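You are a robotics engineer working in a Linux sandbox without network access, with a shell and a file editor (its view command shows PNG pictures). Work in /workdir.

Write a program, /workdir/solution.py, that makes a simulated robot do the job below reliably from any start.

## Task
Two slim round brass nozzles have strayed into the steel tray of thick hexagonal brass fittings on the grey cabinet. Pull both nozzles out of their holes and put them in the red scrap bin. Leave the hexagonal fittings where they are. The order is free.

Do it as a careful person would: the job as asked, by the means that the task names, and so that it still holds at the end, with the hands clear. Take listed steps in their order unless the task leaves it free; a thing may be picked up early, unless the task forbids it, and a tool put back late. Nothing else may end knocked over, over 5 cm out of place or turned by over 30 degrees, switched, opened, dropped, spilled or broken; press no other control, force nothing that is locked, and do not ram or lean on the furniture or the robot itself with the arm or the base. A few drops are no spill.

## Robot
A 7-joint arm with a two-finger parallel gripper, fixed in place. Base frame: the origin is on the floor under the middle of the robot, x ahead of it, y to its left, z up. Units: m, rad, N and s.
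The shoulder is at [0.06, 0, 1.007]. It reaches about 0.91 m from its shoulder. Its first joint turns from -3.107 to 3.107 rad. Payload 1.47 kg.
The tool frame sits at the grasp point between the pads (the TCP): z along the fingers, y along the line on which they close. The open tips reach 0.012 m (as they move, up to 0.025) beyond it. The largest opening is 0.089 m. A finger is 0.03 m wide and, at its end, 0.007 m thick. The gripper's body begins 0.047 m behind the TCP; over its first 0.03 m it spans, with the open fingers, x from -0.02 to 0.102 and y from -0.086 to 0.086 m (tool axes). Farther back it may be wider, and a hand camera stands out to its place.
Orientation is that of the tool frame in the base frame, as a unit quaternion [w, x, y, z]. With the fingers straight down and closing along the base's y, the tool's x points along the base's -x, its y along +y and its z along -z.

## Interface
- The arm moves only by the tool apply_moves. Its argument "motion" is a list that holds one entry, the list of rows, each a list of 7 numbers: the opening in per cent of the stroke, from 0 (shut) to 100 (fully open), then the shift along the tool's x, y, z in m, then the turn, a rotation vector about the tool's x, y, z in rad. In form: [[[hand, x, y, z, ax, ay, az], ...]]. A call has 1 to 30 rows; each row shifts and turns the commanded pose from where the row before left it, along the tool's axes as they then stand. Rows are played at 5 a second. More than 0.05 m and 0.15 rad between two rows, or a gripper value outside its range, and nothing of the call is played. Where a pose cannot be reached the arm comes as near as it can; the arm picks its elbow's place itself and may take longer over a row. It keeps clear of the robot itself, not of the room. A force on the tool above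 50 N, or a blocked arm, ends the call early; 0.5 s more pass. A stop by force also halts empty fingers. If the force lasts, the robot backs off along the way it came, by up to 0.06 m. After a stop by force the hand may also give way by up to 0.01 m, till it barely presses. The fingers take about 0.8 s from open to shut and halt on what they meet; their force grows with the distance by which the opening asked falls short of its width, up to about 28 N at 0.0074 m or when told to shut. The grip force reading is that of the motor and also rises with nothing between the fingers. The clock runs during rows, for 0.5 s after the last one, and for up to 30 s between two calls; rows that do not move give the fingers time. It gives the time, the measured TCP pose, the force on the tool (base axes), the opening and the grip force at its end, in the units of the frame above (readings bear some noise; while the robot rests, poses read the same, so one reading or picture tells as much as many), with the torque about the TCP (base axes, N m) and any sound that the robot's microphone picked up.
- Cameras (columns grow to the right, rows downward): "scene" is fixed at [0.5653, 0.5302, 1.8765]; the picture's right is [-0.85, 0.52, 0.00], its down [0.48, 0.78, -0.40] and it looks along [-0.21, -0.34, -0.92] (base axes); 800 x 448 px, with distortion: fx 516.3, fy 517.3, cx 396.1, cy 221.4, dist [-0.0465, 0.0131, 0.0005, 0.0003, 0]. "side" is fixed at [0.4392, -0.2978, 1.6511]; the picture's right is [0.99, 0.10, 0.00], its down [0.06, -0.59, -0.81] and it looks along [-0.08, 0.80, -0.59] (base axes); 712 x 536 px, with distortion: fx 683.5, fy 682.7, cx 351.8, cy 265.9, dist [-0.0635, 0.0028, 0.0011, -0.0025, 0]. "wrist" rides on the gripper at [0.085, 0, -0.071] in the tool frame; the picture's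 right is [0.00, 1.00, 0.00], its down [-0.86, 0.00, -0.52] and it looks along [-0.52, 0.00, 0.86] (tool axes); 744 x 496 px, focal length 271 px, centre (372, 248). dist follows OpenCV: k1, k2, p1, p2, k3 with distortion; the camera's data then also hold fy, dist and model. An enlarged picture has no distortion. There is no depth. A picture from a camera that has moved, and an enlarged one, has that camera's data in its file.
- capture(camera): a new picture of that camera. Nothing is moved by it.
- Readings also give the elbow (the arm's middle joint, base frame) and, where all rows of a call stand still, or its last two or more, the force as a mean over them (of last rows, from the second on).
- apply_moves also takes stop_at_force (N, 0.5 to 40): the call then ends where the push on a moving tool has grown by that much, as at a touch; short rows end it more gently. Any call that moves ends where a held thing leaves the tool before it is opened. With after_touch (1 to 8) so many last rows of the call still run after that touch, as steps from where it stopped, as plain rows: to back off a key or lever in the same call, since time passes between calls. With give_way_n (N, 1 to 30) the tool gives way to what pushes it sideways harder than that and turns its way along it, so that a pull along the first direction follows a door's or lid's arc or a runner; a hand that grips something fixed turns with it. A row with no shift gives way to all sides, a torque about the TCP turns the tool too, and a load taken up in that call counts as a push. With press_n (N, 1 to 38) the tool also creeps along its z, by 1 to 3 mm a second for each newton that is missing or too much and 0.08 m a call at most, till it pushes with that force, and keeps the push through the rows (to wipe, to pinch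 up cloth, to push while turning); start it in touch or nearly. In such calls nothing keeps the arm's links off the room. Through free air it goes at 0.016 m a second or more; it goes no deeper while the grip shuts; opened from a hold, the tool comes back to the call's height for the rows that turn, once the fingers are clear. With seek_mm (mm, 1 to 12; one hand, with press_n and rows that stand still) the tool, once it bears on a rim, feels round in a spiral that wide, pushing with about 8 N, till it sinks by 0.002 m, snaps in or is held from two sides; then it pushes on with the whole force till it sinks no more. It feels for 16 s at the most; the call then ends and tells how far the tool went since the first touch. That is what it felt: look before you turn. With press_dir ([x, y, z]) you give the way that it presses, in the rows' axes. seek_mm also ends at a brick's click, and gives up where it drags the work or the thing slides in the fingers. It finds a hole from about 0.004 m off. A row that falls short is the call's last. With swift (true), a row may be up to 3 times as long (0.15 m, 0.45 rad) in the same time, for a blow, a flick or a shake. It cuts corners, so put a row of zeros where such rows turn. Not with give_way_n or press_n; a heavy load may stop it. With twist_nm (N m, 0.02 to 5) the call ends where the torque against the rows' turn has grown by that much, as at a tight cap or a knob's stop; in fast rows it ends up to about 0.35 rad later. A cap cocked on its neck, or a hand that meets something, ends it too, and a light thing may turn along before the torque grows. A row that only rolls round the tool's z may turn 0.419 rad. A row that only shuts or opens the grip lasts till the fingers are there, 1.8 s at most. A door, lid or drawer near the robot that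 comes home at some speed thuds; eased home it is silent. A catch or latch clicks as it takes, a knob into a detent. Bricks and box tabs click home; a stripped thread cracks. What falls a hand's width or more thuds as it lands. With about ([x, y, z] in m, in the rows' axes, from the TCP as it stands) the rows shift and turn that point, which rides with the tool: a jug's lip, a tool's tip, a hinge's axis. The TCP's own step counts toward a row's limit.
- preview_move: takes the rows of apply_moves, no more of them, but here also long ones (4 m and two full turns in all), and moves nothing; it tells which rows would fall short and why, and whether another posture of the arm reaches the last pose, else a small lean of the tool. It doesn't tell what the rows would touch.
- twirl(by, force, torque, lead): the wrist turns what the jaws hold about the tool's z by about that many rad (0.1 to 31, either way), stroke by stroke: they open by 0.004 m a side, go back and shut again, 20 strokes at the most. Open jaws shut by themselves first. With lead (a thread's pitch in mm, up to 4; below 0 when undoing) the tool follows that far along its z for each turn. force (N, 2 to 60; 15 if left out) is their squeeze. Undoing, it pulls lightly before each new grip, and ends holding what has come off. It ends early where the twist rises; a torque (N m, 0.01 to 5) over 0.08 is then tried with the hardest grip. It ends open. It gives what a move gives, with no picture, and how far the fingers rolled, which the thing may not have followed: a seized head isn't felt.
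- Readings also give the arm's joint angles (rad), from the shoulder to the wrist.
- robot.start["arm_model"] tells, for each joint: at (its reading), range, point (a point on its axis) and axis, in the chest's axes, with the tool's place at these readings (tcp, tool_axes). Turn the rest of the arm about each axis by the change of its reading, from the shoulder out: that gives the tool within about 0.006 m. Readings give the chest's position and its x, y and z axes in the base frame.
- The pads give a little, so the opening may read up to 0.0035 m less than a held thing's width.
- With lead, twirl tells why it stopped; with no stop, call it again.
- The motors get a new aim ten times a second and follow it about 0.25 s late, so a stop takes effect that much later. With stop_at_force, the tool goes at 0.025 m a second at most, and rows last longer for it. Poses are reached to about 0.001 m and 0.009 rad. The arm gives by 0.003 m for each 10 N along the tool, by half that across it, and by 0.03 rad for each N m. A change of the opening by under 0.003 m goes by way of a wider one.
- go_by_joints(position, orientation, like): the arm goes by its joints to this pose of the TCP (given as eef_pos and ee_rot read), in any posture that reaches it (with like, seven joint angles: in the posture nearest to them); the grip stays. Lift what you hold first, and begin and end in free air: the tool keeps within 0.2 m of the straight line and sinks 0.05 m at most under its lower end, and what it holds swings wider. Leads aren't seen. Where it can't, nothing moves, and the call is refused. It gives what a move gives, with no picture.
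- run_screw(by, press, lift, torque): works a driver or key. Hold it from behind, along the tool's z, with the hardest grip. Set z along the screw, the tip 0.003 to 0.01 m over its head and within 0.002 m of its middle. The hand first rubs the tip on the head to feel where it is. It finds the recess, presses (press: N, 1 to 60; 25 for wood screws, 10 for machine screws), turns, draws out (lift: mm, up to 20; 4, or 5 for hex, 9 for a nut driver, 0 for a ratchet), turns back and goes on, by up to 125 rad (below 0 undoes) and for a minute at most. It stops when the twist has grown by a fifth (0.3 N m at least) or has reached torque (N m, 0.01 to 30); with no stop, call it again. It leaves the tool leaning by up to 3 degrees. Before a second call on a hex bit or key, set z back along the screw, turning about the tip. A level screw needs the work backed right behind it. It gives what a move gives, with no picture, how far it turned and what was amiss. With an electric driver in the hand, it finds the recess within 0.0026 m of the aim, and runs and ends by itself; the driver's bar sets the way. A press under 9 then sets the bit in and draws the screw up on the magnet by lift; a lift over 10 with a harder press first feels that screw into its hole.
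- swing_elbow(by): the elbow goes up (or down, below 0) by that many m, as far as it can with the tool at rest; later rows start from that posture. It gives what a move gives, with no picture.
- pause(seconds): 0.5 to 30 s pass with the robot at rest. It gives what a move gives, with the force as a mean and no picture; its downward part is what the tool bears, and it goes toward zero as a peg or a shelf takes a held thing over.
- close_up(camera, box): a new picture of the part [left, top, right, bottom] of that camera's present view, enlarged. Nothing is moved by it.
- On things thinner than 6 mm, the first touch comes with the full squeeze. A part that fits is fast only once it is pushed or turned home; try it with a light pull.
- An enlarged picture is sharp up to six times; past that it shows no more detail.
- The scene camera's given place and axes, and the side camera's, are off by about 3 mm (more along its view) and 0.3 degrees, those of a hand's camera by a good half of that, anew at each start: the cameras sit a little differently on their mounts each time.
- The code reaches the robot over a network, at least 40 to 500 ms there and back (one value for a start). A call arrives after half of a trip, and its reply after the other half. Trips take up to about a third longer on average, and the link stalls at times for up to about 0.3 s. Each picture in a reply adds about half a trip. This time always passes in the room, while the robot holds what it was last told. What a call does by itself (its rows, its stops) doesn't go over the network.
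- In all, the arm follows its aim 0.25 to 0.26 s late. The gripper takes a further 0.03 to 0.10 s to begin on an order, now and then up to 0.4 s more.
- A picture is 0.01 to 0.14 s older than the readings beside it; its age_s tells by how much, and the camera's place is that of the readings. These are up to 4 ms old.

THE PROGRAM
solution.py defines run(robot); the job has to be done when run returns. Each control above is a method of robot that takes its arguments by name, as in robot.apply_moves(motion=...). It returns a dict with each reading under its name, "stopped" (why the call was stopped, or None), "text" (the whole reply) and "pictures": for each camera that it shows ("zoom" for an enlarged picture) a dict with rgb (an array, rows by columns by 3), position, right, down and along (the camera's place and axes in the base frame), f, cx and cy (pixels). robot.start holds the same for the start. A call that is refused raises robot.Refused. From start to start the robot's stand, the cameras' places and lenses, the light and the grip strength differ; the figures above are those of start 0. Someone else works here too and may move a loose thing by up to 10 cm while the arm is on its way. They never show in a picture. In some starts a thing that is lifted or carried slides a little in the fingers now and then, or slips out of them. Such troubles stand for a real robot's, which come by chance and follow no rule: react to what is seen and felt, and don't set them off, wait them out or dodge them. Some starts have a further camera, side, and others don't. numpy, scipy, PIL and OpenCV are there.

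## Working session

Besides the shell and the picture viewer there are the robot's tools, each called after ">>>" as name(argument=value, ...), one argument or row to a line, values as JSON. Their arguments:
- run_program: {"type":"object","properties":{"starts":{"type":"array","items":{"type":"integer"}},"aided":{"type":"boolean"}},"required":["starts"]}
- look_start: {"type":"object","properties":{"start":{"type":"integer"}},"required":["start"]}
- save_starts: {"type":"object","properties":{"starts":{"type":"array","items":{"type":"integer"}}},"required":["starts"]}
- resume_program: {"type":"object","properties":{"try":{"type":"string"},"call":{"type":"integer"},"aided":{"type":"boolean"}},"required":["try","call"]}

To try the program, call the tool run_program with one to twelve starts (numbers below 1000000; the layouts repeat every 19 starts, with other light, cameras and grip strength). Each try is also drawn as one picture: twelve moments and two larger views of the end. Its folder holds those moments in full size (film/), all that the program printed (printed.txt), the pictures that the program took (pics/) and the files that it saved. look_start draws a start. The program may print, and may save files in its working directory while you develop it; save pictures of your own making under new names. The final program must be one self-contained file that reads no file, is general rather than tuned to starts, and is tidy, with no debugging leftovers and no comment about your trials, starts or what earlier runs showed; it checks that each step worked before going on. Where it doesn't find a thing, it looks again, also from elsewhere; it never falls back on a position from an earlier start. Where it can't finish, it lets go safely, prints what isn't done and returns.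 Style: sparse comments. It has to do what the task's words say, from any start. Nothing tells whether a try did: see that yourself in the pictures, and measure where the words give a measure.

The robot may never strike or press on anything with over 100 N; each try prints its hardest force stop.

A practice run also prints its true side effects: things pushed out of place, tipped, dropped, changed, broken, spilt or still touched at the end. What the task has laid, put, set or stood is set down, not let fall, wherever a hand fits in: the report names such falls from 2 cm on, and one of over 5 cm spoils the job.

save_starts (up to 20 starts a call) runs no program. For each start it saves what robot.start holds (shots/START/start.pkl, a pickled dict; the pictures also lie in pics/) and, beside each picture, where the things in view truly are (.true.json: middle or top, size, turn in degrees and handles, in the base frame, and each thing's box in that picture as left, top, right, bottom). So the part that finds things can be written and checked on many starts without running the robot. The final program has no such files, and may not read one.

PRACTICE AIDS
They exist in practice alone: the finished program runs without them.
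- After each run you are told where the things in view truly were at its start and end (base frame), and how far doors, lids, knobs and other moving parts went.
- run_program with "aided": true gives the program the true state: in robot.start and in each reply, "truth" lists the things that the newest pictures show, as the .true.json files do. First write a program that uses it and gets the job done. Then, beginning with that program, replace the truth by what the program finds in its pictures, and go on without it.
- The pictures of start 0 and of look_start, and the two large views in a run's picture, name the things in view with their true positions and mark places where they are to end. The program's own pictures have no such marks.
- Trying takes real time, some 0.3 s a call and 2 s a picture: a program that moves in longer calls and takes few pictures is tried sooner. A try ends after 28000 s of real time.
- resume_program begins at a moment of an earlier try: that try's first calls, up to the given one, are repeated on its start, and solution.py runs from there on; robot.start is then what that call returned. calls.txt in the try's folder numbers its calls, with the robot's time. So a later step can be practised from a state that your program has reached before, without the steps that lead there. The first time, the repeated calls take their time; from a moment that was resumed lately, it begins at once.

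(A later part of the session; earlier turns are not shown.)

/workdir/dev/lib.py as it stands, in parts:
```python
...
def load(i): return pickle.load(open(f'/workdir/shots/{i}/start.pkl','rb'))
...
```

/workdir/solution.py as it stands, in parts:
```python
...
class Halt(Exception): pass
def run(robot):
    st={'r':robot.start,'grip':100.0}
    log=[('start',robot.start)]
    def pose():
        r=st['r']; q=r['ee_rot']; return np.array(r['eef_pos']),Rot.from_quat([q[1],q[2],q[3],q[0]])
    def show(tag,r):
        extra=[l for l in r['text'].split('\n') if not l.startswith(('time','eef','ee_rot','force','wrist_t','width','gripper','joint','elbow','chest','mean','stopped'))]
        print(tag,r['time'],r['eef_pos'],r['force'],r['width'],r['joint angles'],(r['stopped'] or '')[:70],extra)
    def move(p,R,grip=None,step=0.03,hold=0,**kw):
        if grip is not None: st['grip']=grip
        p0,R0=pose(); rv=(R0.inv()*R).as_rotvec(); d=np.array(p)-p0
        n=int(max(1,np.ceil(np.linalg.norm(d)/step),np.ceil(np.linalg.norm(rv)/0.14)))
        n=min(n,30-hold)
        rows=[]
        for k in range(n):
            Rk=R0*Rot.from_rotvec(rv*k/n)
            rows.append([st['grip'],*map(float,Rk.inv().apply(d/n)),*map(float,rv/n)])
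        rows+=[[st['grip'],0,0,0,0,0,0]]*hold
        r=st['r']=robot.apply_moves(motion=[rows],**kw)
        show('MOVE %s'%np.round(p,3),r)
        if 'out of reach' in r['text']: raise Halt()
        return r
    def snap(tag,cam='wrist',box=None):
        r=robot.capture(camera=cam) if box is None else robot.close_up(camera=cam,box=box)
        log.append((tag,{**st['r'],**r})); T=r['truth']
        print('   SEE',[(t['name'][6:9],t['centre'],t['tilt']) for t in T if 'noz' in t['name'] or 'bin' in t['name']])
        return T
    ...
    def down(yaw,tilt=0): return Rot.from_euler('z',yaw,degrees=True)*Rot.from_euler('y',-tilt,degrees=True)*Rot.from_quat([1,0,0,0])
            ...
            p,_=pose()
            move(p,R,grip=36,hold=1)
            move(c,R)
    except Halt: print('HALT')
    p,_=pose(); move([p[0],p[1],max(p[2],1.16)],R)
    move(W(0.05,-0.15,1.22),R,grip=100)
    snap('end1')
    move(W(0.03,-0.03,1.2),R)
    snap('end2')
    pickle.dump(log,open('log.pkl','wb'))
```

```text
truly, at the start (base frame, m): brass nozzle middle [0.461, 0.536, 0.979], turned -135.0 degrees; scrap bin middle [0.543, 0.373, 1.028], turned -45.0 degrees; brass nozzle middle [0.382, 0.458, 0.979], turned -135.0 degrees
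truly, at the end (base frame, m): brass nozzle middle [0.528, 0.356, 0.995], turned -135.0 degrees; scrap bin middle [0.543, 0.373, 1.028], turned -45.0 degrees; brass nozzle middle [0.562, 0.392, 0.995], turned -135.0 degrees; brass fitting middle [0.538, 0.562, 0.979], turned -22.0 degrees; brass fitting middle [0.513, 0.588, 0.979], turned 98.0 degrees; brass fitting middle [0.565, 0.536, 0.979], turned 47.0 degrees; brass fitting middle [0.591, 0.511, 0.979], turned -78.0 degrees; finished parts tray middle [0.578, 0.497, 0.965], turned -135.0 degrees; brass fitting middle [0.564, 0.588, 0.979], turned 32.0 degrees; brass fitting middle [0.538, 0.615, 0.979], turned 164.0 degrees; brass fitting middle [0.617, 0.485, 0.979], turned 105.0 degrees; brass fitting middle [0.59, 0.562, 0.979], turned 112.0 degrees; brass fitting middle [0.617, 0.536, 0.979], turned -18.0 degrees; brass fitting middle [0.643, 0.51, 0.979], turned -136.0 degrees; brass fitting middle [0.591, 0.615, 0.979], turned -5.0 degrees; brass fitting middle [0.565, 0.641, 0.979], turned 93.0 degrees
 [0.461 0.536 1.16 ] 34.9 [0.4613, 0.5345, 1.1602] [-0.4, -0.3, -0.5] 0.0445 [0.888, 0.283, 0.08, 1.34, -0.136, 0.991, 0.22]  []
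MOVE [0.461 0.536 1.05 ] 36.5 [0.4618, 0.5365, 1.0498] [-0.5, -0.7, -0.3] 0.0445 [0.878, 0.283, 0.079, 1.655, -0.169, 0.677, 0.267]  []
   SEE [('noz', [0.461, 0.536, 0.979], 0), ('bin', [0.543, 0.373, 1.028], 0), ('noz', [0.562, 0.392, 0.995], 0)]
MOVE [0.457 0.532 1.006] 39.2 [0.4556, 0.5325, 1.0054] [-0.1, 0.2, 0.4] 0.0445 [0.881, 0.291, 0.073, 1.772, -0.199, 0.553, 0.302]  []
MOVE [0.457 0.532 1.006] 40.7 [0.4567, 0.5316, 1.0064] [-0.4, -0.5, 0.4] 0.0155 [0.878, 0.29, 0.073, 1.77, -0.194, 0.553, 0.295]  []
MOVE [0.457 0.532 1.035] 42.2 [0.4568, 0.533, 1.0342] [0.2, 0.4, -0.6] 0.0155 [0.874, 0.272, 0.084, 1.716, -0.182, 0.628, 0.279]  []
MOVE [0.457 0.532 1.165] 44.0 [0.4567, 0.5318, 1.1653] [0.6, 0.2, -0.7] 0.0155 [0.867, 0.264, 0.11, 1.351, -0.143, 0.997, 0.225]  []
   SEE [('noz', [0.462, 0.537, 1.138], 0), ('bin', [0.543, 0.373, 1.028], 0), ('noz', [0.562, 0.392, 0.995], 0)]
MOVE [0.522 0.352 1.165] 46.5 [0.5213, 0.3492, 1.1632] [0.1, 0.5, -1.7] 0.0155 [0.627, -0.052, -0.009, 1.749, 0.117, 0.909, -0.213]  []
   SEE [('noz', [0.526, 0.354, 1.136], 0), ('bin', [0.543, 0.373, 1.028], 0), ('noz', [0.562, 0.392, 0.995], 0)]
MOVE [0.522 0.352 1.04 ] 48.5 [0.5211, 0.3535, 1.04] [0.7, 0.2, -1.1] 0.0155 [0.625, -0.009, 0.012, 2.053, 0.131, 0.569, -0.232]  []
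MOVE [0.522 0.352 1.   ] 51.7 [0.5228, 0.3511, 1.0222] [-0.1, 0.0, 0.8] 0.0155 [0.621, 0.007, 0.014, 2.086, 0.154, 0.517, -0.265] stopped in row 12: the force on the tool changed by as much as was ask []
MOVE [0.523 0.351 1.022] 52.8 [0.5228, 0.3511, 1.0221] [0.2, -0.2, 0.0] 0.0325 [0.621, 0.007, 0.014, 2.086, 0.154, 0.517, -0.264]  []
MOVE [0.522 0.352 1.165] 54.7 [0.5209, 0.3537, 1.1656] [0.0, -0.4, 0.4] 0.0325 [0.604, -0.04, 0.023, 1.73, 0.106, 0.92, -0.197]  []
MOVE [0.521 0.354 1.166] 55.6 [0.5222, 0.3534, 1.1651] [-0.3, 0.4, 0.7] 0.0325 [0.602, -0.037, 0.023, 1.726, 0.108, 0.922, -0.199]  []
MOVE [0.523 0.387 1.22 ] 56.9 [0.5234, 0.387, 1.2205] [1.1, -0.3, -0.5] 0.0882 [0.627, 0.08, 0.054, 1.428, 0.054, 1.1, -0.115]  []
   SEE [('noz', [0.528, 0.356, 0.995], 0), ('bin', [0.543, 0.373, 1.028], 0), ('noz', [0.562, 0.392, 0.995], 0)]
MOVE [0.424 0.458 1.2  ] 58.9 [0.4253, 0.4573, 1.1996] [-0.3, 0.0, 0.2] 0.0882 [0.745, -0.01, 0.175, 1.6, -0.086, 1.014, 0.162]  []
   SEE [('noz', [0.528, 0.356, 0.995], 0), ('bin', [0.543, 0.373, 1.028], 0), ('noz', [0.562, 0.392, 0.995], 0)]

start 18: the program ran to its end; ended at 51 s after 33 calls; force stops 0; side effects: none; picture: runs/005_start18/film.png
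truly, at the start (base frame, m): brass nozzle middle [0.461, 0.536, 0.979], turned -135.0 degrees; scrap bin middle [0.543, 0.373, 1.028], turned -45.0 degrees; brass nozzle middle [0.382, 0.458, 0.979], turned -135.0 degrees
truly, at the end (base frame, m): brass nozzle middle [0.462, 0.536, 0.979], turned -131.0 degrees; scrap bin middle [0.543, 0.373, 1.028], turned -45.0 degrees; brass nozzle middle [0.561, 0.394, 0.995], turned -145.0 degrees; brass fitting middle [0.538, 0.562, 0.979], turned -22.0 degrees; brass fitting middle [0.513, 0.588, 0.979], turned 98.0 degrees; brass fitting middle [0.565, 0.536, 0.979], turned 47.0 degrees; brass fitting middle [0.591, 0.511, 0.979], turned -78.0 degrees; finished parts tray middle [0.578, 0.497, 0.965], turned -135.0 degrees; brass fitting middle [0.564, 0.588, 0.979], turned 32.0 degrees; brass fitting middle [0.538, 0.615, 0.979], turned 164.0 degrees; brass fitting middle [0.617, 0.485, 0.979], turned 105.0 degrees; brass fitting middle [0.59, 0.562, 0.979], turned 112.0 degrees; brass fitting middle [0.617, 0.536, 0.979], turned -18.0 degrees; brass fitting middle [0.643, 0.51, 0.979], turned -136.0 degrees; brass fitting middle [0.591, 0.615, 0.979], turned -5.0 degrees; brass fitting middle [0.565, 0.641, 0.979], turned 93.0 degrees
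.0157 [0.489, 0.133, 0.162, 1.532, 0.065, 0.941, -0.168]  []
   SEE [('noz', [0.461, 0.536, 0.979], 0), ('bin', [0.543, 0.373, 1.028], 0), ('noz', [0.563, 0.392, 1.137], 1)]
MOVE [0.557 0.387 1.04 ] 27.7 [0.5573, 0.3855, 1.0412] [-0.1, 0.2, 0.4] 0.0149 [0.482, 0.15, 0.171, 1.859, 0.086, 0.602, -0.202]  []
MOVE [0.557 0.387 1.   ] 30.9 [0.5558, 0.3881, 1.0225] [-0.1, 0.4, 0.2] 0.0149 [0.485, 0.168, 0.175, 1.892, 0.082, 0.553, -0.197] stopped in row 12: the force on the tool changed by as much as was ask []
MOVE [0.556 0.388 1.022] 32.1 [0.5558, 0.3881, 1.0224] [-0.2, -0.1, 0.0] 0.0323 [0.489, 0.168, 0.171, 1.892, 0.073, 0.553, -0.182]  []
MOVE [0.557 0.387 1.165] 34.0 [0.5566, 0.3858, 1.165] [-0.3, -0.4, 0.3] 0.0323 [0.476, 0.127, 0.175, 1.536, 0.065, 0.941, -0.168]  []
MOVE [0.461 0.536 1.16 ] 35.9 [0.4632, 0.5375, 1.1605] [-0.1, 0.2, -0.2] 0.0444 [0.742, 0.307, 0.267, 1.312, -0.209, 1.011, 0.26]  []
MOVE [0.461 0.536 1.05 ] 37.4 [0.4587, 0.5357, 1.0505] [-0.7, 0.0, 0.4] 0.0444 [0.728, 0.281, 0.253, 1.663, -0.255, 0.681, 0.325]  []
   SEE [('noz', [0.461, 0.536, 0.979], 0), ('bin', [0.543, 0.373, 1.028], 0), ('noz', [0.561, 0.394, 0.995], 0)]
MOVE [0.457 0.532 1.006] 40.3 [0.4577, 0.5319, 1.0055] [-0.7, -0.1, -0.4] 0.0444 [0.724, 0.302, 0.243, 1.765, -0.281, 0.562, 0.342]  []
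MOVE [0.457 0.532 1.006] 41.8 [0.4562, 0.5316, 1.0061] [0.1, 0.5, 1.8] 0.0156 [0.724, 0.295, 0.243, 1.775, -0.278, 0.552, 0.354]  []
MOVE [0.457 0.532 1.035] 43.3 [0.4577, 0.5321, 1.0345] [0.1, -0.5, -0.2] 0.0 [0.724, 0.281, 0.251, 1.709, -0.26, 0.641, 0.332]  []
MOVE [0.457 0.532 1.165] 44.2 [0.4577, 0.5324, 1.035] [0.0, 0.2, 1.0] 0.0 [0.723, 0.279, 0.251, 1.709, -0.262, 0.641, 0.332] stopped in row 1: the held thing left the tool; the commanded pose is  []
   SEE [('noz', [0.462, 0.536, 0.979], 0), ('bin', [0.543, 0.373, 1.028], 0), ('noz', [0.561, 0.394, 0.995], 0)]
HALT
MOVE [0.458 0.532 1.16 ] 46.4 [0.457, 0.531, 1.1597] [0.5, -0.1, 0.7] 0.0 [0.728, 0.269, 0.279, 1.37, -0.209, 0.99, 0.262]  []
MOVE [0.523 0.387 1.22 ] 48.5 [0.5256, 0.3889, 1.218] [-0.1, 0.1, 0.7] 0.0882 [0.487, 0.086, 0.201, 1.433, 0.047, 1.084, -0.113]  []
   SEE [('noz', [0.462, 0.536, 0.979], 0), ('bin', [0.543, 0.373, 1.028], 0), ('noz', [0.561, 0.394, 0.995], 0)]
MOVE [0.424 0.458 1.2  ] 50.6 [0.4243, 0.4575, 1.2008] [-0.3, -0.1, 0.3] 0.0882 [0.607, -0.009, 0.316, 1.592, -0.082, 1.023, 0.159]  []
   SEE [('noz', [0.462, 0.536, 0.979], 0), ('bin', [0.543, 0.373, 1.028], 0), ('noz', [0.561, 0.394, 0.995], 0)]

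start 13: the program ran to its end; ended at 28 s after 19 calls; force stops 0; side effects: stand nozzle was dropped, not set down; brass nozzle was let fall 7 cm into its place; picture: runs/005_start13/film.png
truly, at the start (base frame, m): brass nozzle middle [0.567, 0.501, 0.979], turned -135.0 degrees; scrap bin middle [0.649, 0.338, 1.028], turned -45.0 degrees; brass nozzle middle [0.489, 0.422, 0.979], turned -135.0 degrees
truly, at the end (base frame, m): brass nozzle middle [0.567, 0.501, 0.979], turned -135.0 degrees; scrap bin middle [0.649, 0.338, 1.028], turned -45.0 degrees; brass nozzle middle [0.496, 0.448, 0.976], turned 84.0 degrees; brass fitting middle [0.645, 0.527, 0.979], turned -22.0 degrees; brass fitting middle [0.619, 0.552, 0.979], turned 98.0 degrees; brass fitting middle [0.671, 0.501, 0.979], turned 47.0 degrees; brass fitting middle [0.697, 0.475, 0.979], turned -78.0 degrees; finished parts tray middle [0.684, 0.462, 0.965], turned -135.0 degrees; brass fitting middle [0.67, 0.553, 0.979], turned 32.0 degrees; brass fitting middle [0.723, 0.449, 0.979], turned 105.0 degrees; brass fitting middle [0.644, 0.579, 0.979], turned 164.0 degrees; brass fitting middle [0.696, 0.527, 0.979], turned 112.0 degrees; brass fitting middle [0.723, 0.501, 0.979], turned -18.0 degrees; brass fitting middle [0.749, 0.475, 0.979], turned -136.0 degrees; brass fitting middle [0.697, 0.579, 0.979], turned -5.0 degrees; brass fitting middle [0.671, 0.605, 0.979], turned 93.0 degrees
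MOVE [0.31  0.144 1.282] 1.8 [0.308, 0.1436, 1.2819] [0.5, -0.3, -0.4] 0.0887 [1.004, -0.389, -0.288, 1.443, -0.12, 2.07, -2.463]  []
MOVE [0.31  0.144 1.282] 5.8 [0.3108, 0.144, 1.2813] [-0.2, -0.2, 1.6] 0.0887 [0.483, -0.356, 0.024, 1.44, 0.009, 2.059, -0.271]  []
MOVE [0.63  0.351 1.22 ] 9.7 [0.6298, 0.3522, 1.2235] [0.0, 0.1, -0.3] 0.0887 [0.473, 0.379, 0.052, 1.016, 0.127, 1.223, -0.29]  []
   SEE [('noz', [0.567, 0.501, 0.979], 0), ('bin', [0.649, 0.338, 1.028], 0), ('noz', [0.489, 0.422, 0.979], 0)]
MOVE [0.531 0.422 1.2  ] 12.2 [0.5326, 0.4226, 1.1999] [0.1, 0.0, 0.3] 0.0887 [0.628, 0.175, 0.103, 1.372, 0.016, 1.061, -0.061]  []
   SEE [('noz', [0.567, 0.501, 0.979], 0), ('bin', [0.649, 0.338, 1.028], 0), ('noz', [0.489, 0.422, 0.979], 0)]
MOVE [0.489 0.422 1.16 ] 13.3 [0.4882, 0.4222, 1.16] [-0.7, -0.7, 0.2] 0.0442 [0.654, 0.021, 0.126, 1.679, -0.005, 0.895, 0.0]  []
MOVE [0.489 0.422 1.05 ] 14.7 [0.4895, 0.4224, 1.0498] [0.5, -0.7, 0.2] 0.0442 [0.642, 0.052, 0.134, 1.951, 0.007, 0.604, -0.019]  []
   SEE [('noz', [0.567, 0.501, 0.979], 0), ('bin', [0.649, 0.338, 1.028], 0), ('noz', [0.489, 0.422, 0.979], 0)]
MOVE [0.485 0.418 1.006] 17.2 [0.4841, 0.4178, 1.0055] [-1.0, 0.2, 0.2] 0.0442 [0.644, 0.068, 0.136, 2.066, -0.017, 0.466, 0.007]  []
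MOVE [0.485 0.418 1.006] 18.4 [0.4851, 0.4179, 1.0068] [-0.9, 0.2, 2.3] 0.0158 [0.641, 0.068, 0.136, 2.066, 0.0, 0.463, -0.007]  []
MOVE [0.485 0.418 1.035] 19.8 [0.4845, 0.4184, 1.0346] [-0.6, -0.4, -0.9] 0.0158 [0.641, 0.042, 0.14, 2.012, -0.01, 0.55, 0.002]  []
MOVE [0.485 0.418 1.165] 21.8 [0.4843, 0.4162, 1.1646] [0.8, -0.2, -0.7] 0.0 [0.627, 0.0, 0.147, 1.691, 0.009, 0.908, -0.023] stopped in row 5: the held thing left the tool; the commanded pose is  []
   SEE [('noz', [0.567, 0.501, 0.979], 0), ('bin', [0.649, 0.338, 1.028], 0), ('noz', [0.496, 0.448, 0.976], 106)]
HALT
MOVE [0.484 0.416 1.165] 22.8 [0.4842, 0.4162, 1.1644] [0.0, -0.3, 0.0] 0.0 [0.627, 0.005, 0.147, 1.681, 0.007, 0.92, -0.012]  []
MOVE [0.63  0.351 1.22 ] 25.3 [0.6295, 0.3522, 1.2202] [-0.1, 0.1, -0.4] 0.089 [0.464, 0.37, 0.068, 1.038, 0.113, 1.208, -0.276]  []
   SEE [('noz', [0.567, 0.501, 0.979], 0), ('bin', [0.649, 0.338, 1.028], 0), ('noz', [0.496, 0.448, 0.976], 106)]
MOVE [0.531 0.422 1.2  ] 27.9 [0.5326, 0.4199, 1.1998] [0.4, -0.3, -0.5] 0.089 [0.607, 0.168, 0.122, 1.381, 0.017, 1.058, -0.07]  []
   SEE [('noz', [0.567, 0.501, 0.979], 0), ('bin', [0.649, 0.338, 1.028], 0), ('noz', [0.496, 0.448, 0.976], 106)]
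```

```bash
cd /workdir; ls runs/005_start13 runs/005_start13/pics; cat runs/005_start13/calls.txt | tr '\n' ';'; python3 - <<'E'
import cv2,glob,numpy as np,pickle
L=pickle.load(open('runs/005_start13/log.pkl','rb'))
for t,r in L:
    if t=='lifted': print(r['stopped'],r['text'])
ims=[list(r['pictures'].values())[0]['rgb'][:,:,::-1] for t,r in L if t in('hover','lifted','end1','end2')]
L=pickle.load(open('runs/005_start18/log.pkl','rb'))
ims+=[list(r['pictures'].values())[0]['rgb'][:,:,::-1] for t,r in L if t in('lifted','over','end1')][:4]
print([i.shape for i in ims])
cv2.imwrite('pics/m.png',np.vstack([np.hstack(ims[i:i+2]) for i in range(0,8,2)]))
E
```

```text
runs/005_start13:
calls.txt
film
film.png
log.pkl
pics
printed.txt
solution.py

runs/005_start13/pics:
000_scene.json
000_scene.png
000_side.json
000_side.png
000_wrist.json
000_wrist.png
005_wrist.json
005_wrist.png
008_wrist.json
008_wrist.png
011_zoom.json
011_zoom.png
017_wrist.json
017_wrist.png
021_wrist.json
021_wrist.png
023_wrist.json
023_wrist.png
1 1.8 s apply_moves;2 5.8 s apply_moves;3 9.7 s apply_moves;4 9.8 s capture;5 12.2 s apply_moves;6 12.3 s capture;7 13.3 s apply_moves;8 14.7 s apply_moves;9 14.8 s close_up;10 17.2 s apply_moves;11 18.4 s apply_moves;12 19.8 s apply_moves;13 21.8 s apply_moves;14 21.9 s capture;15 22.8 s apply_moves;16 25.3 s apply_moves;17 25.4 s capture;18 27.9 s apply_moves;19 27.9 s capture;None taken
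[(496, 744, 3), (496, 744, 3), (496, 744, 3), (496, 744, 3), (496, 744, 3), (496, 744, 3), (496, 744, 3), (496, 744, 3)]
```

View /workdir/pics/m.png

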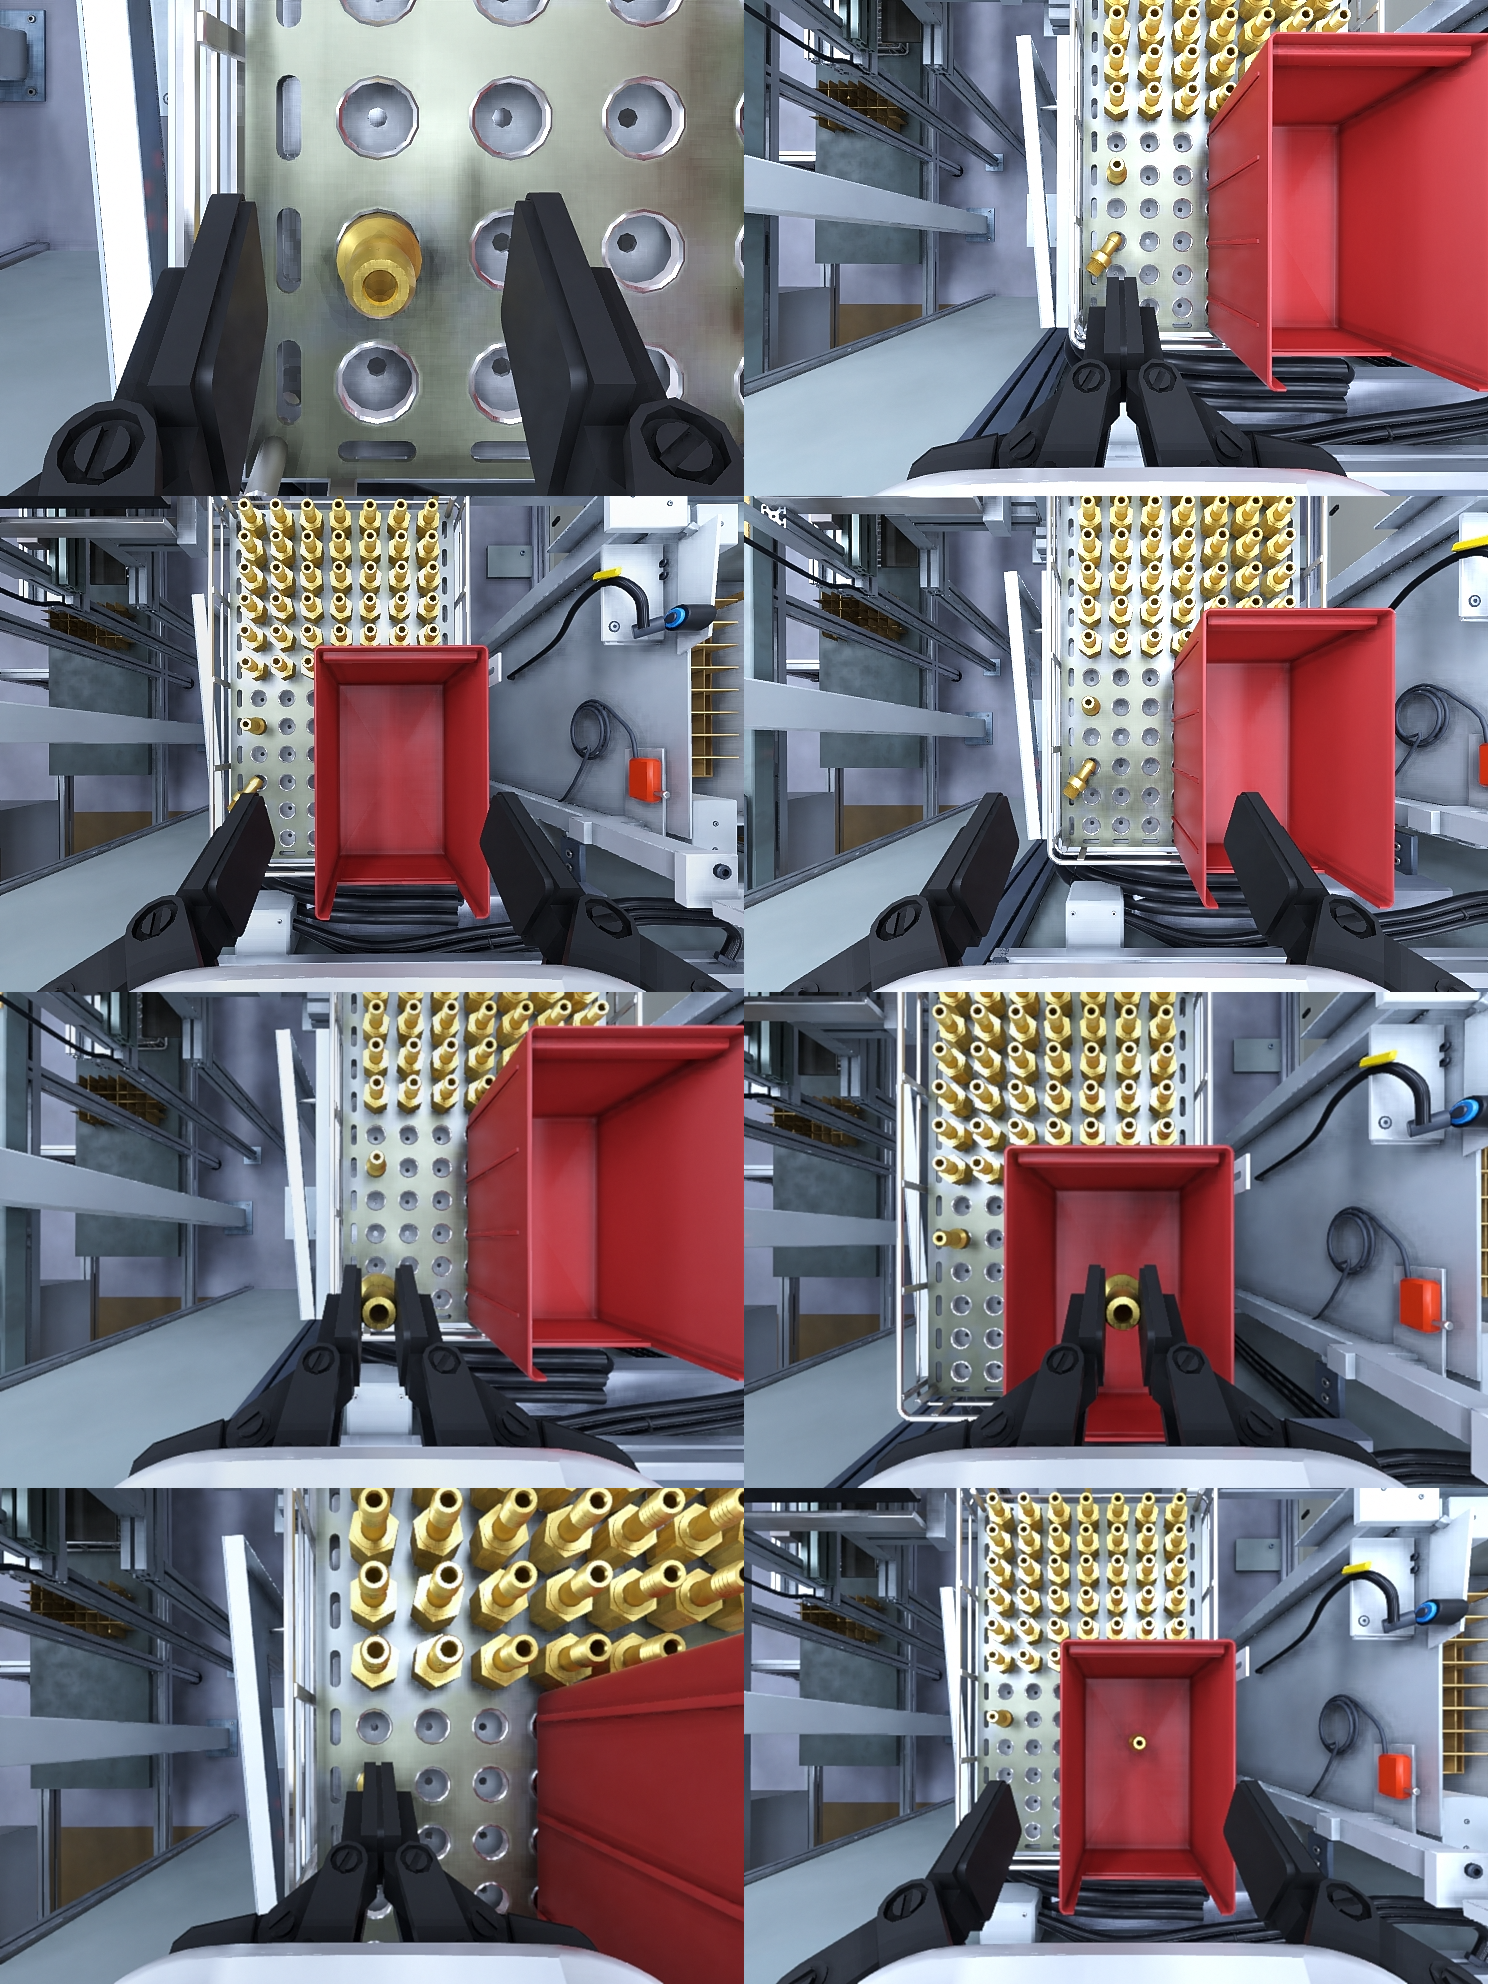

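```bash
cd /workdir; python3 - <<'E'
s=open('solution.py').read()
s=s.replace("def run(robot):\n","import builtins\ndef run(robot):\n    out=open('out.txt','w')\n    def print(*a): builtins.print(*a,file=out,flush=True)\n")
s=s.replace("        if 'out of reach' in r['text']: raise Halt()\n","        if 'out of reach' in r['text']: raise Halt()\n        if st['grip']==0 and r['width']<0.008 and not st.get('lost'): st['lost']=1; builtins.print('LOST',r['eef_pos'],r['stopped']); raise Halt()\n")
s=s.replace("    snap('end2')\n","""    T=snap('end2')
    if st.get('lost'):
        builtins.print([((RT.T@(np.array(t['centre'])-O)).round(3).tolist(),t['tilt'],t['yaw']) for t in T if 'noz' in t['name']])
        snap('zoom',box=[272,150,472,350])
    move(g,down(45))
""")
open('solution.py','w').write(s)
E
```

```text
(no output)
```

>>> run_program(
  starts=[20,21,22,23,24,25,26,27,28,29,30,13],
  aided=true,
)

```text
start 20: the program ran to its end; ended at 63 s after 40 calls; force stops 0; side effects: none; picture: runs/006_start20/film.png
truly, at the start (base frame, m): brass nozzle middle [0.496, 0.501, 0.979], turned -135.0 degrees; scrap bin middle [0.578, 0.338, 1.028], turned -45.0 degrees; brass nozzle middle [0.418, 0.422, 0.979], turned -135.0 degrees
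truly, at the end (base frame, m): brass nozzle middle [0.562, 0.319, 0.995], turned -135.0 degrees; scrap bin middle [0.578, 0.338, 1.028], turned -45.0 degrees; brass nozzle middle [0.597, 0.355, 0.995], turned -136.0 degrees

start 21: the program ran to its end; ended at 58 s after 40 calls; force stops 0; side effects: none; picture: runs/006_start21/film.png
truly, at the start (base frame, m): brass nozzle middle [0.567, 0.501, 0.979], turned -135.0 degrees; scrap bin middle [0.649, 0.338, 1.028], turned -45.0 degrees; brass nozzle middle [0.489, 0.422, 0.979], turned -135.0 degrees
truly, at the end (base frame, m): brass nozzle middle [0.632, 0.32, 0.995], turned -143.0 degrees; scrap bin middle [0.649, 0.338, 1.028], turned -45.0 degrees; brass nozzle middle [0.667, 0.356, 0.995], turned -134.0 degrees

start 22: the program ran to its end; ended at 46 s after 34 calls; force stops 0; side effects: stand nozzle was dropped, not set down; brass nozzle was let fall 6 cm into its place; picture: runs/006_start22/film.png
truly, at the start (base frame, m): brass nozzle middle [0.461, 0.536, 0.979], turned -135.0 degrees; scrap bin middle [0.543, 0.373, 1.028], turned -45.0 degrees; brass nozzle middle [0.382, 0.458, 0.979], turned -135.0 degrees
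truly, at the end (base frame, m): brass nozzle middle [0.507, 0.546, 0.977], turned -34.0 degrees; scrap bin middle [0.543, 0.373, 1.028], turned -45.0 degrees; brass nozzle middle [0.562, 0.392, 0.995], turned -134.0 degrees
LOST [0.4549, 0.5314, 1.165] stopped in row 5: the held thing left the tool; the commanded pose is now the measured one
[([0.151, -0.026, 0.977], 97, -34.0), ([0.081, -0.174, 0.995], 0, -134.0)]

start 23: the program ran to its end; ended at 26 s after 20 calls; force stops 0; side effects: none; picture: runs/006_start23/film.png
truly, at the start (base frame, m): brass nozzle middle [0.461, 0.465, 0.979], turned -135.0 degrees; scrap bin middle [0.543, 0.303, 1.028], turned -45.0 degrees; brass nozzle middle [0.382, 0.387, 0.979], turned -135.0 degrees
truly, at the end (base frame, m): brass nozzle middle [0.461, 0.465, 0.979], turned -135.0 degrees; scrap bin middle [0.543, 0.303, 1.028], turned -45.0 degrees; brass nozzle middle [0.381, 0.387, 0.979], turned -137.0 degrees
LOST [0.3776, 0.3838, 1.075] stopped in row 3: the held thing left the tool; the commanded pose is now the measured one
[([0.111, -0.001, 0.979], 0, -135.0), ([-0.001, 0.001, 0.979], 0, -137.0)]

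start 24: the program ran to its end; ended at 47 s after 34 calls; force stops 0; side effects: none; picture: runs/006_start24/film.png
truly, at the start (base frame, m): brass nozzle middle [0.496, 0.501, 0.979], turned -135.0 degrees; scrap bin middle [0.578, 0.338, 1.028], turned -45.0 degrees; brass nozzle middle [0.418, 0.422, 0.979], turned -135.0 degrees
truly, at the end (base frame, m): brass nozzle middle [0.474, 0.518, 0.991], turned -149.0 degrees; scrap bin middle [0.578, 0.338, 1.028], turned -45.0 degrees; brass nozzle middle [0.596, 0.357, 0.995], turned -136.0 degrees
LOST [0.4935, 0.4964, 1.1661] None
[([0.107, 0.028, 0.991], 34, -149.0), ([0.08, -0.172, 0.995], 0, -136.0)]

start 25: the program ran to its end; ended at 70 s after 40 calls; force stops 0; side effects: none; picture: runs/006_start25/film.png
truly, at the start (base frame, m): brass nozzle middle [0.567, 0.501, 0.979], turned -135.0 degrees; scrap bin middle [0.649, 0.338, 1.028], turned -45.0 degrees; brass nozzle middle [0.489, 0.422, 0.979], turned -135.0 degrees
truly, at the end (base frame, m): brass nozzle middle [0.633, 0.32, 0.995], turned -135.0 degrees; scrap bin middle [0.649, 0.338, 1.028], turned -45.0 degrees; brass nozzle middle [0.668, 0.357, 0.995], turned -134.0 degrees

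start 26: the program ran to its end; ended at 27 s after 20 calls; force stops 0; side effects: stand nozzle was dropped, not set down; brass nozzle was let fall 9 cm into its place; picture: runs/006_start26/film.png
truly, at the start (base frame, m): brass nozzle middle [0.461, 0.536, 0.979], turned -135.0 degrees; scrap bin middle [0.543, 0.373, 1.028], turned -45.0 degrees; brass nozzle middle [0.382, 0.458, 0.979], turned -135.0 degrees
truly, at the end (base frame, m): brass nozzle middle [0.461, 0.536, 0.979], turned -135.0 degrees; scrap bin middle [0.543, 0.373, 1.028], turned -45.0 degrees; brass nozzle middle [0.356, 0.432, 0.979], turned -150.0 degrees
LOST [0.3823, 0.4532, 1.1663] None
[([0.111, -0.001, 0.979], 0, -135.0), ([-0.037, 0.0, 0.979], 0, -150.0)]

start 27: the program ran to its end; ended at 61 s after 40 calls; force stops 0; side effects: none; picture: runs/006_start27/film.png
truly, at the start (base frame, m): brass nozzle middle [0.461, 0.465, 0.979], turned -135.0 degrees; scrap bin middle [0.543, 0.303, 1.028], turned -45.0 degrees; brass nozzle middle [0.382, 0.387, 0.979], turned -135.0 degrees
truly, at the end (base frame, m): brass nozzle middle [0.528, 0.288, 0.995], turned -135.0 degrees; scrap bin middle [0.543, 0.303, 1.028], turned -45.0 degrees; brass nozzle middle [0.562, 0.321, 0.995], turned -133.0 degrees

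start 28: the program ran to its end; ended at 60 s after 40 calls; force stops 0; side effects: none; picture: runs/006_start28/film.png
truly, at the start (base frame, m): brass nozzle middle [0.496, 0.501, 0.979], turned -135.0 degrees; scrap bin middle [0.578, 0.338, 1.028], turned -45.0 degrees; brass nozzle middle [0.418, 0.422, 0.979], turned -135.0 degrees
truly, at the end (base frame, m): brass nozzle middle [0.563, 0.321, 0.995], turned -136.0 degrees; scrap bin middle [0.578, 0.338, 1.028], turned -45.0 degrees; brass nozzle middle [0.596, 0.356, 0.995], turned -135.0 degrees

start 29: the program ran to its end; ended at 34 s after 22 calls; force stops 0; side effects: none; picture: runs/006_start29/film.png
truly, at the start (base frame, m): brass nozzle middle [0.567, 0.501, 0.979], turned -135.0 degrees; scrap bin middle [0.649, 0.338, 1.028], turned -45.0 degrees; brass nozzle middle [0.489, 0.422, 0.979], turned -135.0 degrees
truly, at the end (base frame, m): brass nozzle middle [0.566, 0.5, 0.979], turned -132.0 degrees; scrap bin middle [0.649, 0.338, 1.028], turned -45.0 degrees; brass nozzle middle [0.537, 0.49, 0.977], turned -32.0 degrees
LOST [0.486, 0.4163, 1.1659] stopped in row 1: the held thing left the tool; the commanded pose is now the measured one
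[([0.11, 0.001, 0.979], 0, -132.0), ([0.082, 0.014, 0.977], 97, -32.0)]

start 30: the program ran to its end; ended at 56 s after 40 calls; force stops 0; side effects: none; picture: runs/006_start30/film.png
truly, at the start (base frame, m): brass nozzle middle [0.461, 0.536, 0.979], turned -135.0 degrees; scrap bin middle [0.543, 0.373, 1.028], turned -45.0 degrees; brass nozzle middle [0.382, 0.458, 0.979], turned -135.0 degrees
truly, at the end (base frame, m): brass nozzle middle [0.527, 0.356, 0.995], turned -135.0 degrees; scrap bin middle [0.543, 0.373, 1.028], turned -45.0 degrees; brass nozzle middle [0.563, 0.393, 0.995], turned -135.0 degrees

start 13: the program ran to its end; ended at 29 s after 20 calls; force stops 0; side effects: stand nozzle was dropped, not set down; brass nozzle was let fall 5 cm into its place; picture: runs/006_start13/film.png
truly, at the start (base frame, m): brass nozzle middle [0.567, 0.501, 0.979], turned -135.0 degrees; scrap bin middle [0.649, 0.338, 1.028], turned -45.0 degrees; brass nozzle middle [0.489, 0.422, 0.979], turned -135.0 degrees
truly, at the end (base frame, m): brass nozzle middle [0.567, 0.501, 0.979], turned -135.0 degrees; scrap bin middle [0.649, 0.338, 1.028], turned -45.0 degrees; brass nozzle middle [0.539, 0.481, 0.974], turned -174.0 degrees
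LOST [0.4846, 0.4169, 1.1621] stopped in row 5: the held thing left the tool; the commanded pose is now the measured one
[([0.111, 0.001, 0.979], 0, -135.0), ([0.077, 0.006, 0.974], 91, -174.0)]
```

>>> run_program(
  starts=[31,32,33,34,35,36,37,38,39,40,41,42],
  aided=true,
)

```text
start 31: the program ran to its end; ended at 68 s after 40 calls; force stops 0; side effects: none; picture: runs/007_start31/film.png
truly, at the start (base frame, m): brass nozzle middle [0.496, 0.501, 0.979], turned -135.0 degrees; scrap bin middle [0.578, 0.338, 1.028], turned -45.0 degrees; brass nozzle middle [0.418, 0.422, 0.979], turned -135.0 degrees
truly, at the end (base frame, m): brass nozzle middle [0.562, 0.323, 0.995], turned -134.0 degrees; scrap bin middle [0.578, 0.338, 1.028], turned -45.0 degrees; brass nozzle middle [0.596, 0.356, 0.995], turned -135.0 degrees

start 32: the program ran to its end; ended at 61 s after 40 calls; force stops 0; side effects: none; picture: runs/007_start32/film.png
truly, at the start (base frame, m): brass nozzle middle [0.567, 0.501, 0.979], turned -135.0 degrees; scrap bin middle [0.649, 0.338, 1.028], turned -45.0 degrees; brass nozzle middle [0.489, 0.422, 0.979], turned -135.0 degrees
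truly, at the end (base frame, m): brass nozzle middle [0.633, 0.322, 0.995], turned -139.0 degrees; scrap bin middle [0.649, 0.338, 1.028], turned -45.0 degrees; brass nozzle middle [0.666, 0.355, 0.995], turned -135.0 degrees

start 33: the program ran to its end; ended at 54 s after 33 calls; force stops 0; side effects: none; picture: runs/007_start33/film.png
truly, at the start (base frame, m): brass nozzle middle [0.461, 0.536, 0.979], turned -135.0 degrees; scrap bin middle [0.543, 0.373, 1.028], turned -45.0 degrees; brass nozzle middle [0.382, 0.458, 0.979], turned -135.0 degrees
truly, at the end (base frame, m): brass nozzle middle [0.462, 0.537, 0.979], turned -145.0 degrees; scrap bin middle [0.541, 0.371, 1.037], turned -48.0 degrees; brass nozzle middle [0.571, 0.382, 1.006], turned -148.0 degrees
LOST [0.4553, 0.5304, 1.0345] None
[([0.112, -0.001, 0.979], 0, -145.0), ([0.08, -0.187, 1.006], 4, -148.0)]

start 34: the program ran to its end; ended at 55 s after 40 calls; force stops 0; side effects: none; picture: runs/007_start34/film.png
truly, at the start (base frame, m): brass nozzle middle [0.496, 0.501, 0.979], turned -135.0 degrees; scrap bin middle [0.578, 0.338, 1.028], turned -45.0 degrees; brass nozzle middle [0.418, 0.422, 0.979], turned -135.0 degrees
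truly, at the end (base frame, m): brass nozzle middle [0.562, 0.321, 0.995], turned -135.0 degrees; scrap bin middle [0.578, 0.338, 1.028], turned -45.0 degrees; brass nozzle middle [0.595, 0.356, 0.995], turned -134.0 degrees

start 35: the program ran to its end; ended at 64 s after 40 calls; force stops 0; side effects: none; picture: runs/007_start35/film.png
truly, at the start (base frame, m): brass nozzle middle [0.567, 0.501, 0.979], turned -135.0 degrees; scrap bin middle [0.649, 0.338, 1.028], turned -45.0 degrees; brass nozzle middle [0.489, 0.422, 0.979], turned -135.0 degrees
truly, at the end (base frame, m): brass nozzle middle [0.633, 0.322, 0.995], turned -135.0 degrees; scrap bin middle [0.649, 0.338, 1.028], turned -45.0 degrees; brass nozzle middle [0.667, 0.358, 0.995], turned -127.0 degrees

start 36: the program ran to its end; ended at 53 s after 40 calls; force stops 0; side effects: none; picture: runs/007_start36/film.png
truly, at the start (base frame, m): brass nozzle middle [0.461, 0.536, 0.979], turned -135.0 degrees; scrap bin middle [0.543, 0.373, 1.028], turned -45.0 degrees; brass nozzle middle [0.383, 0.457, 0.979], turned -135.0 degrees; reject lid switch plunger middle [0.76, 0.111, 0.987], slid to -0.0 (shut 0.0, open 0.008)
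truly, at the end (base frame, m): brass nozzle middle [0.527, 0.357, 0.995], turned -142.0 degrees; scrap bin middle [0.543, 0.373, 1.028], turned -45.0 degrees; brass nozzle middle [0.56, 0.392, 0.995], turned -130.0 degrees; finished parts tray middle [0.578, 0.497, 0.965], turned -135.0 degrees; brass fitting middle [0.617, 0.485, 0.979], turned 105.0 degrees; brass fitting middle [0.591, 0.51, 0.979], turned -78.0 degrees
truly, parts that move: reject lid switch plunger slides from 0 (shut) to 8 (open) mm: -0 at the start, -0 to -0 on the way, -0 at the end

start 37: the program ran to its end; ended at 53 s after 36 calls; force stops 0; side effects: none; picture: runs/007_start37/film.png
truly, at the start (base frame, m): brass nozzle middle [0.461, 0.536, 0.979], turned -135.0 degrees; scrap bin middle [0.543, 0.373, 1.028], turned -45.0 degrees; brass nozzle middle [0.382, 0.458, 0.979], turned -135.0 degrees
truly, at the end (base frame, m): brass nozzle middle [0.503, 0.51, 0.991], turned 107.0 degrees; scrap bin middle [0.543, 0.373, 1.028], turned -45.0 degrees; brass nozzle middle [0.562, 0.392, 0.995], turned -128.0 degrees
LOST [0.5243, 0.3511, 1.1648] stopped in row 7: the held thing left the tool; the commanded pose is now the measured one
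[([0.122, -0.049, 0.991], 180, 107.0), ([0.081, -0.174, 0.995], 0, -128.0)]

start 38: the program ran to its end; ended at 28 s after 22 calls; force stops 0; side effects: none; picture: runs/007_start38/film.png
truly, at the start (base frame, m): brass nozzle middle [0.461, 0.465, 0.979], turned -135.0 degrees; scrap bin middle [0.543, 0.303, 1.028], turned -45.0 degrees; brass nozzle middle [0.382, 0.387, 0.979], turned -135.0 degrees
truly, at the end (base frame, m): brass nozzle middle [0.461, 0.465, 0.979], turned -135.0 degrees; scrap bin middle [0.544, 0.302, 1.028], turned -45.0 degrees; brass nozzle middle [0.464, 0.416, 0.974], turned 135.0 degrees
LOST [0.5581, 0.3166, 1.1647] stopped in row 7: the held thing left the tool; the commanded pose is now the measured one
[([0.111, -0.001, 0.979], 0, -135.0), ([0.078, -0.037, 0.974], 91, 135.0)]

start 39: the program ran to its end; ended at 62 s after 40 calls; force stops 0; side effects: none; picture: runs/007_start39/film.png
truly, at the start (base frame, m): brass nozzle middle [0.496, 0.501, 0.979], turned -135.0 degrees; scrap bin middle [0.578, 0.338, 1.028], turned -45.0 degrees; brass nozzle middle [0.418, 0.422, 0.979], turned -135.0 degrees
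truly, at the end (base frame, m): brass nozzle middle [0.563, 0.321, 0.995], turned -136.0 degrees; scrap bin middle [0.578, 0.338, 1.028], turned -45.0 degrees; brass nozzle middle [0.596, 0.356, 0.995], turned -135.0 degrees

start 40: the program ran to its end; ended at 67 s after 40 calls; force stops 0; side effects: none; picture: runs/007_start40/film.png
truly, at the start (base frame, m): brass nozzle middle [0.567, 0.501, 0.979], turned -135.0 degrees; scrap bin middle [0.649, 0.338, 1.028], turned -45.0 degrees; brass nozzle middle [0.489, 0.422, 0.979], turned -135.0 degrees
truly, at the end (base frame, m): brass nozzle middle [0.631, 0.322, 0.995], turned -133.0 degrees; scrap bin middle [0.649, 0.338, 1.028], turned -45.0 degrees; brass nozzle middle [0.667, 0.358, 0.995], turned -134.0 degrees

start 41: the program ran to its end; ended at 63 s after 40 calls; force stops 0; side effects: none; picture: runs/007_start41/film.png
truly, at the start (base frame, m): brass nozzle middle [0.461, 0.536, 0.979], turned -135.0 degrees; scrap bin middle [0.543, 0.373, 1.028], turned -45.0 degrees; brass nozzle middle [0.382, 0.458, 0.979], turned -135.0 degrees
truly, at the end (base frame, m): brass nozzle middle [0.528, 0.358, 0.995], turned -129.0 degrees; scrap bin middle [0.543, 0.373, 1.028], turned -45.0 degrees; brass nozzle middle [0.562, 0.392, 0.995], turned -140.0 degrees

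start 42: the program ran to its end; ended at 17 s after 19 calls; force stops 12, the hardest at 78 N; side effects: none; picture: runs/007_start42/film.png
truly, at the start (base frame, m): brass nozzle middle [0.461, 0.465, 0.979], turned -135.0 degrees; scrap bin middle [0.543, 0.303, 1.028], turned -45.0 degrees; brass nozzle middle [0.382, 0.387, 0.979], turned -135.0 degrees
truly, at the end (base frame, m): brass nozzle middle [0.461, 0.465, 0.979], turned -135.0 degrees; scrap bin middle [0.543, 0.303, 1.028], turned -45.0 degrees; brass nozzle middle [0.382, 0.387, 0.979], turned -135.0 degrees
LOST [0.0856, 0.3367, 1.2629] stopped in row 5: the force on the tool passed its limit at 59 N (the readings are from after the stop); the commanded pose is now the measured one
[([0.111, -0.001, 0.979], 0, -135.0), ([0.0, 0.0, 0.979], 0, -135.0)]
```

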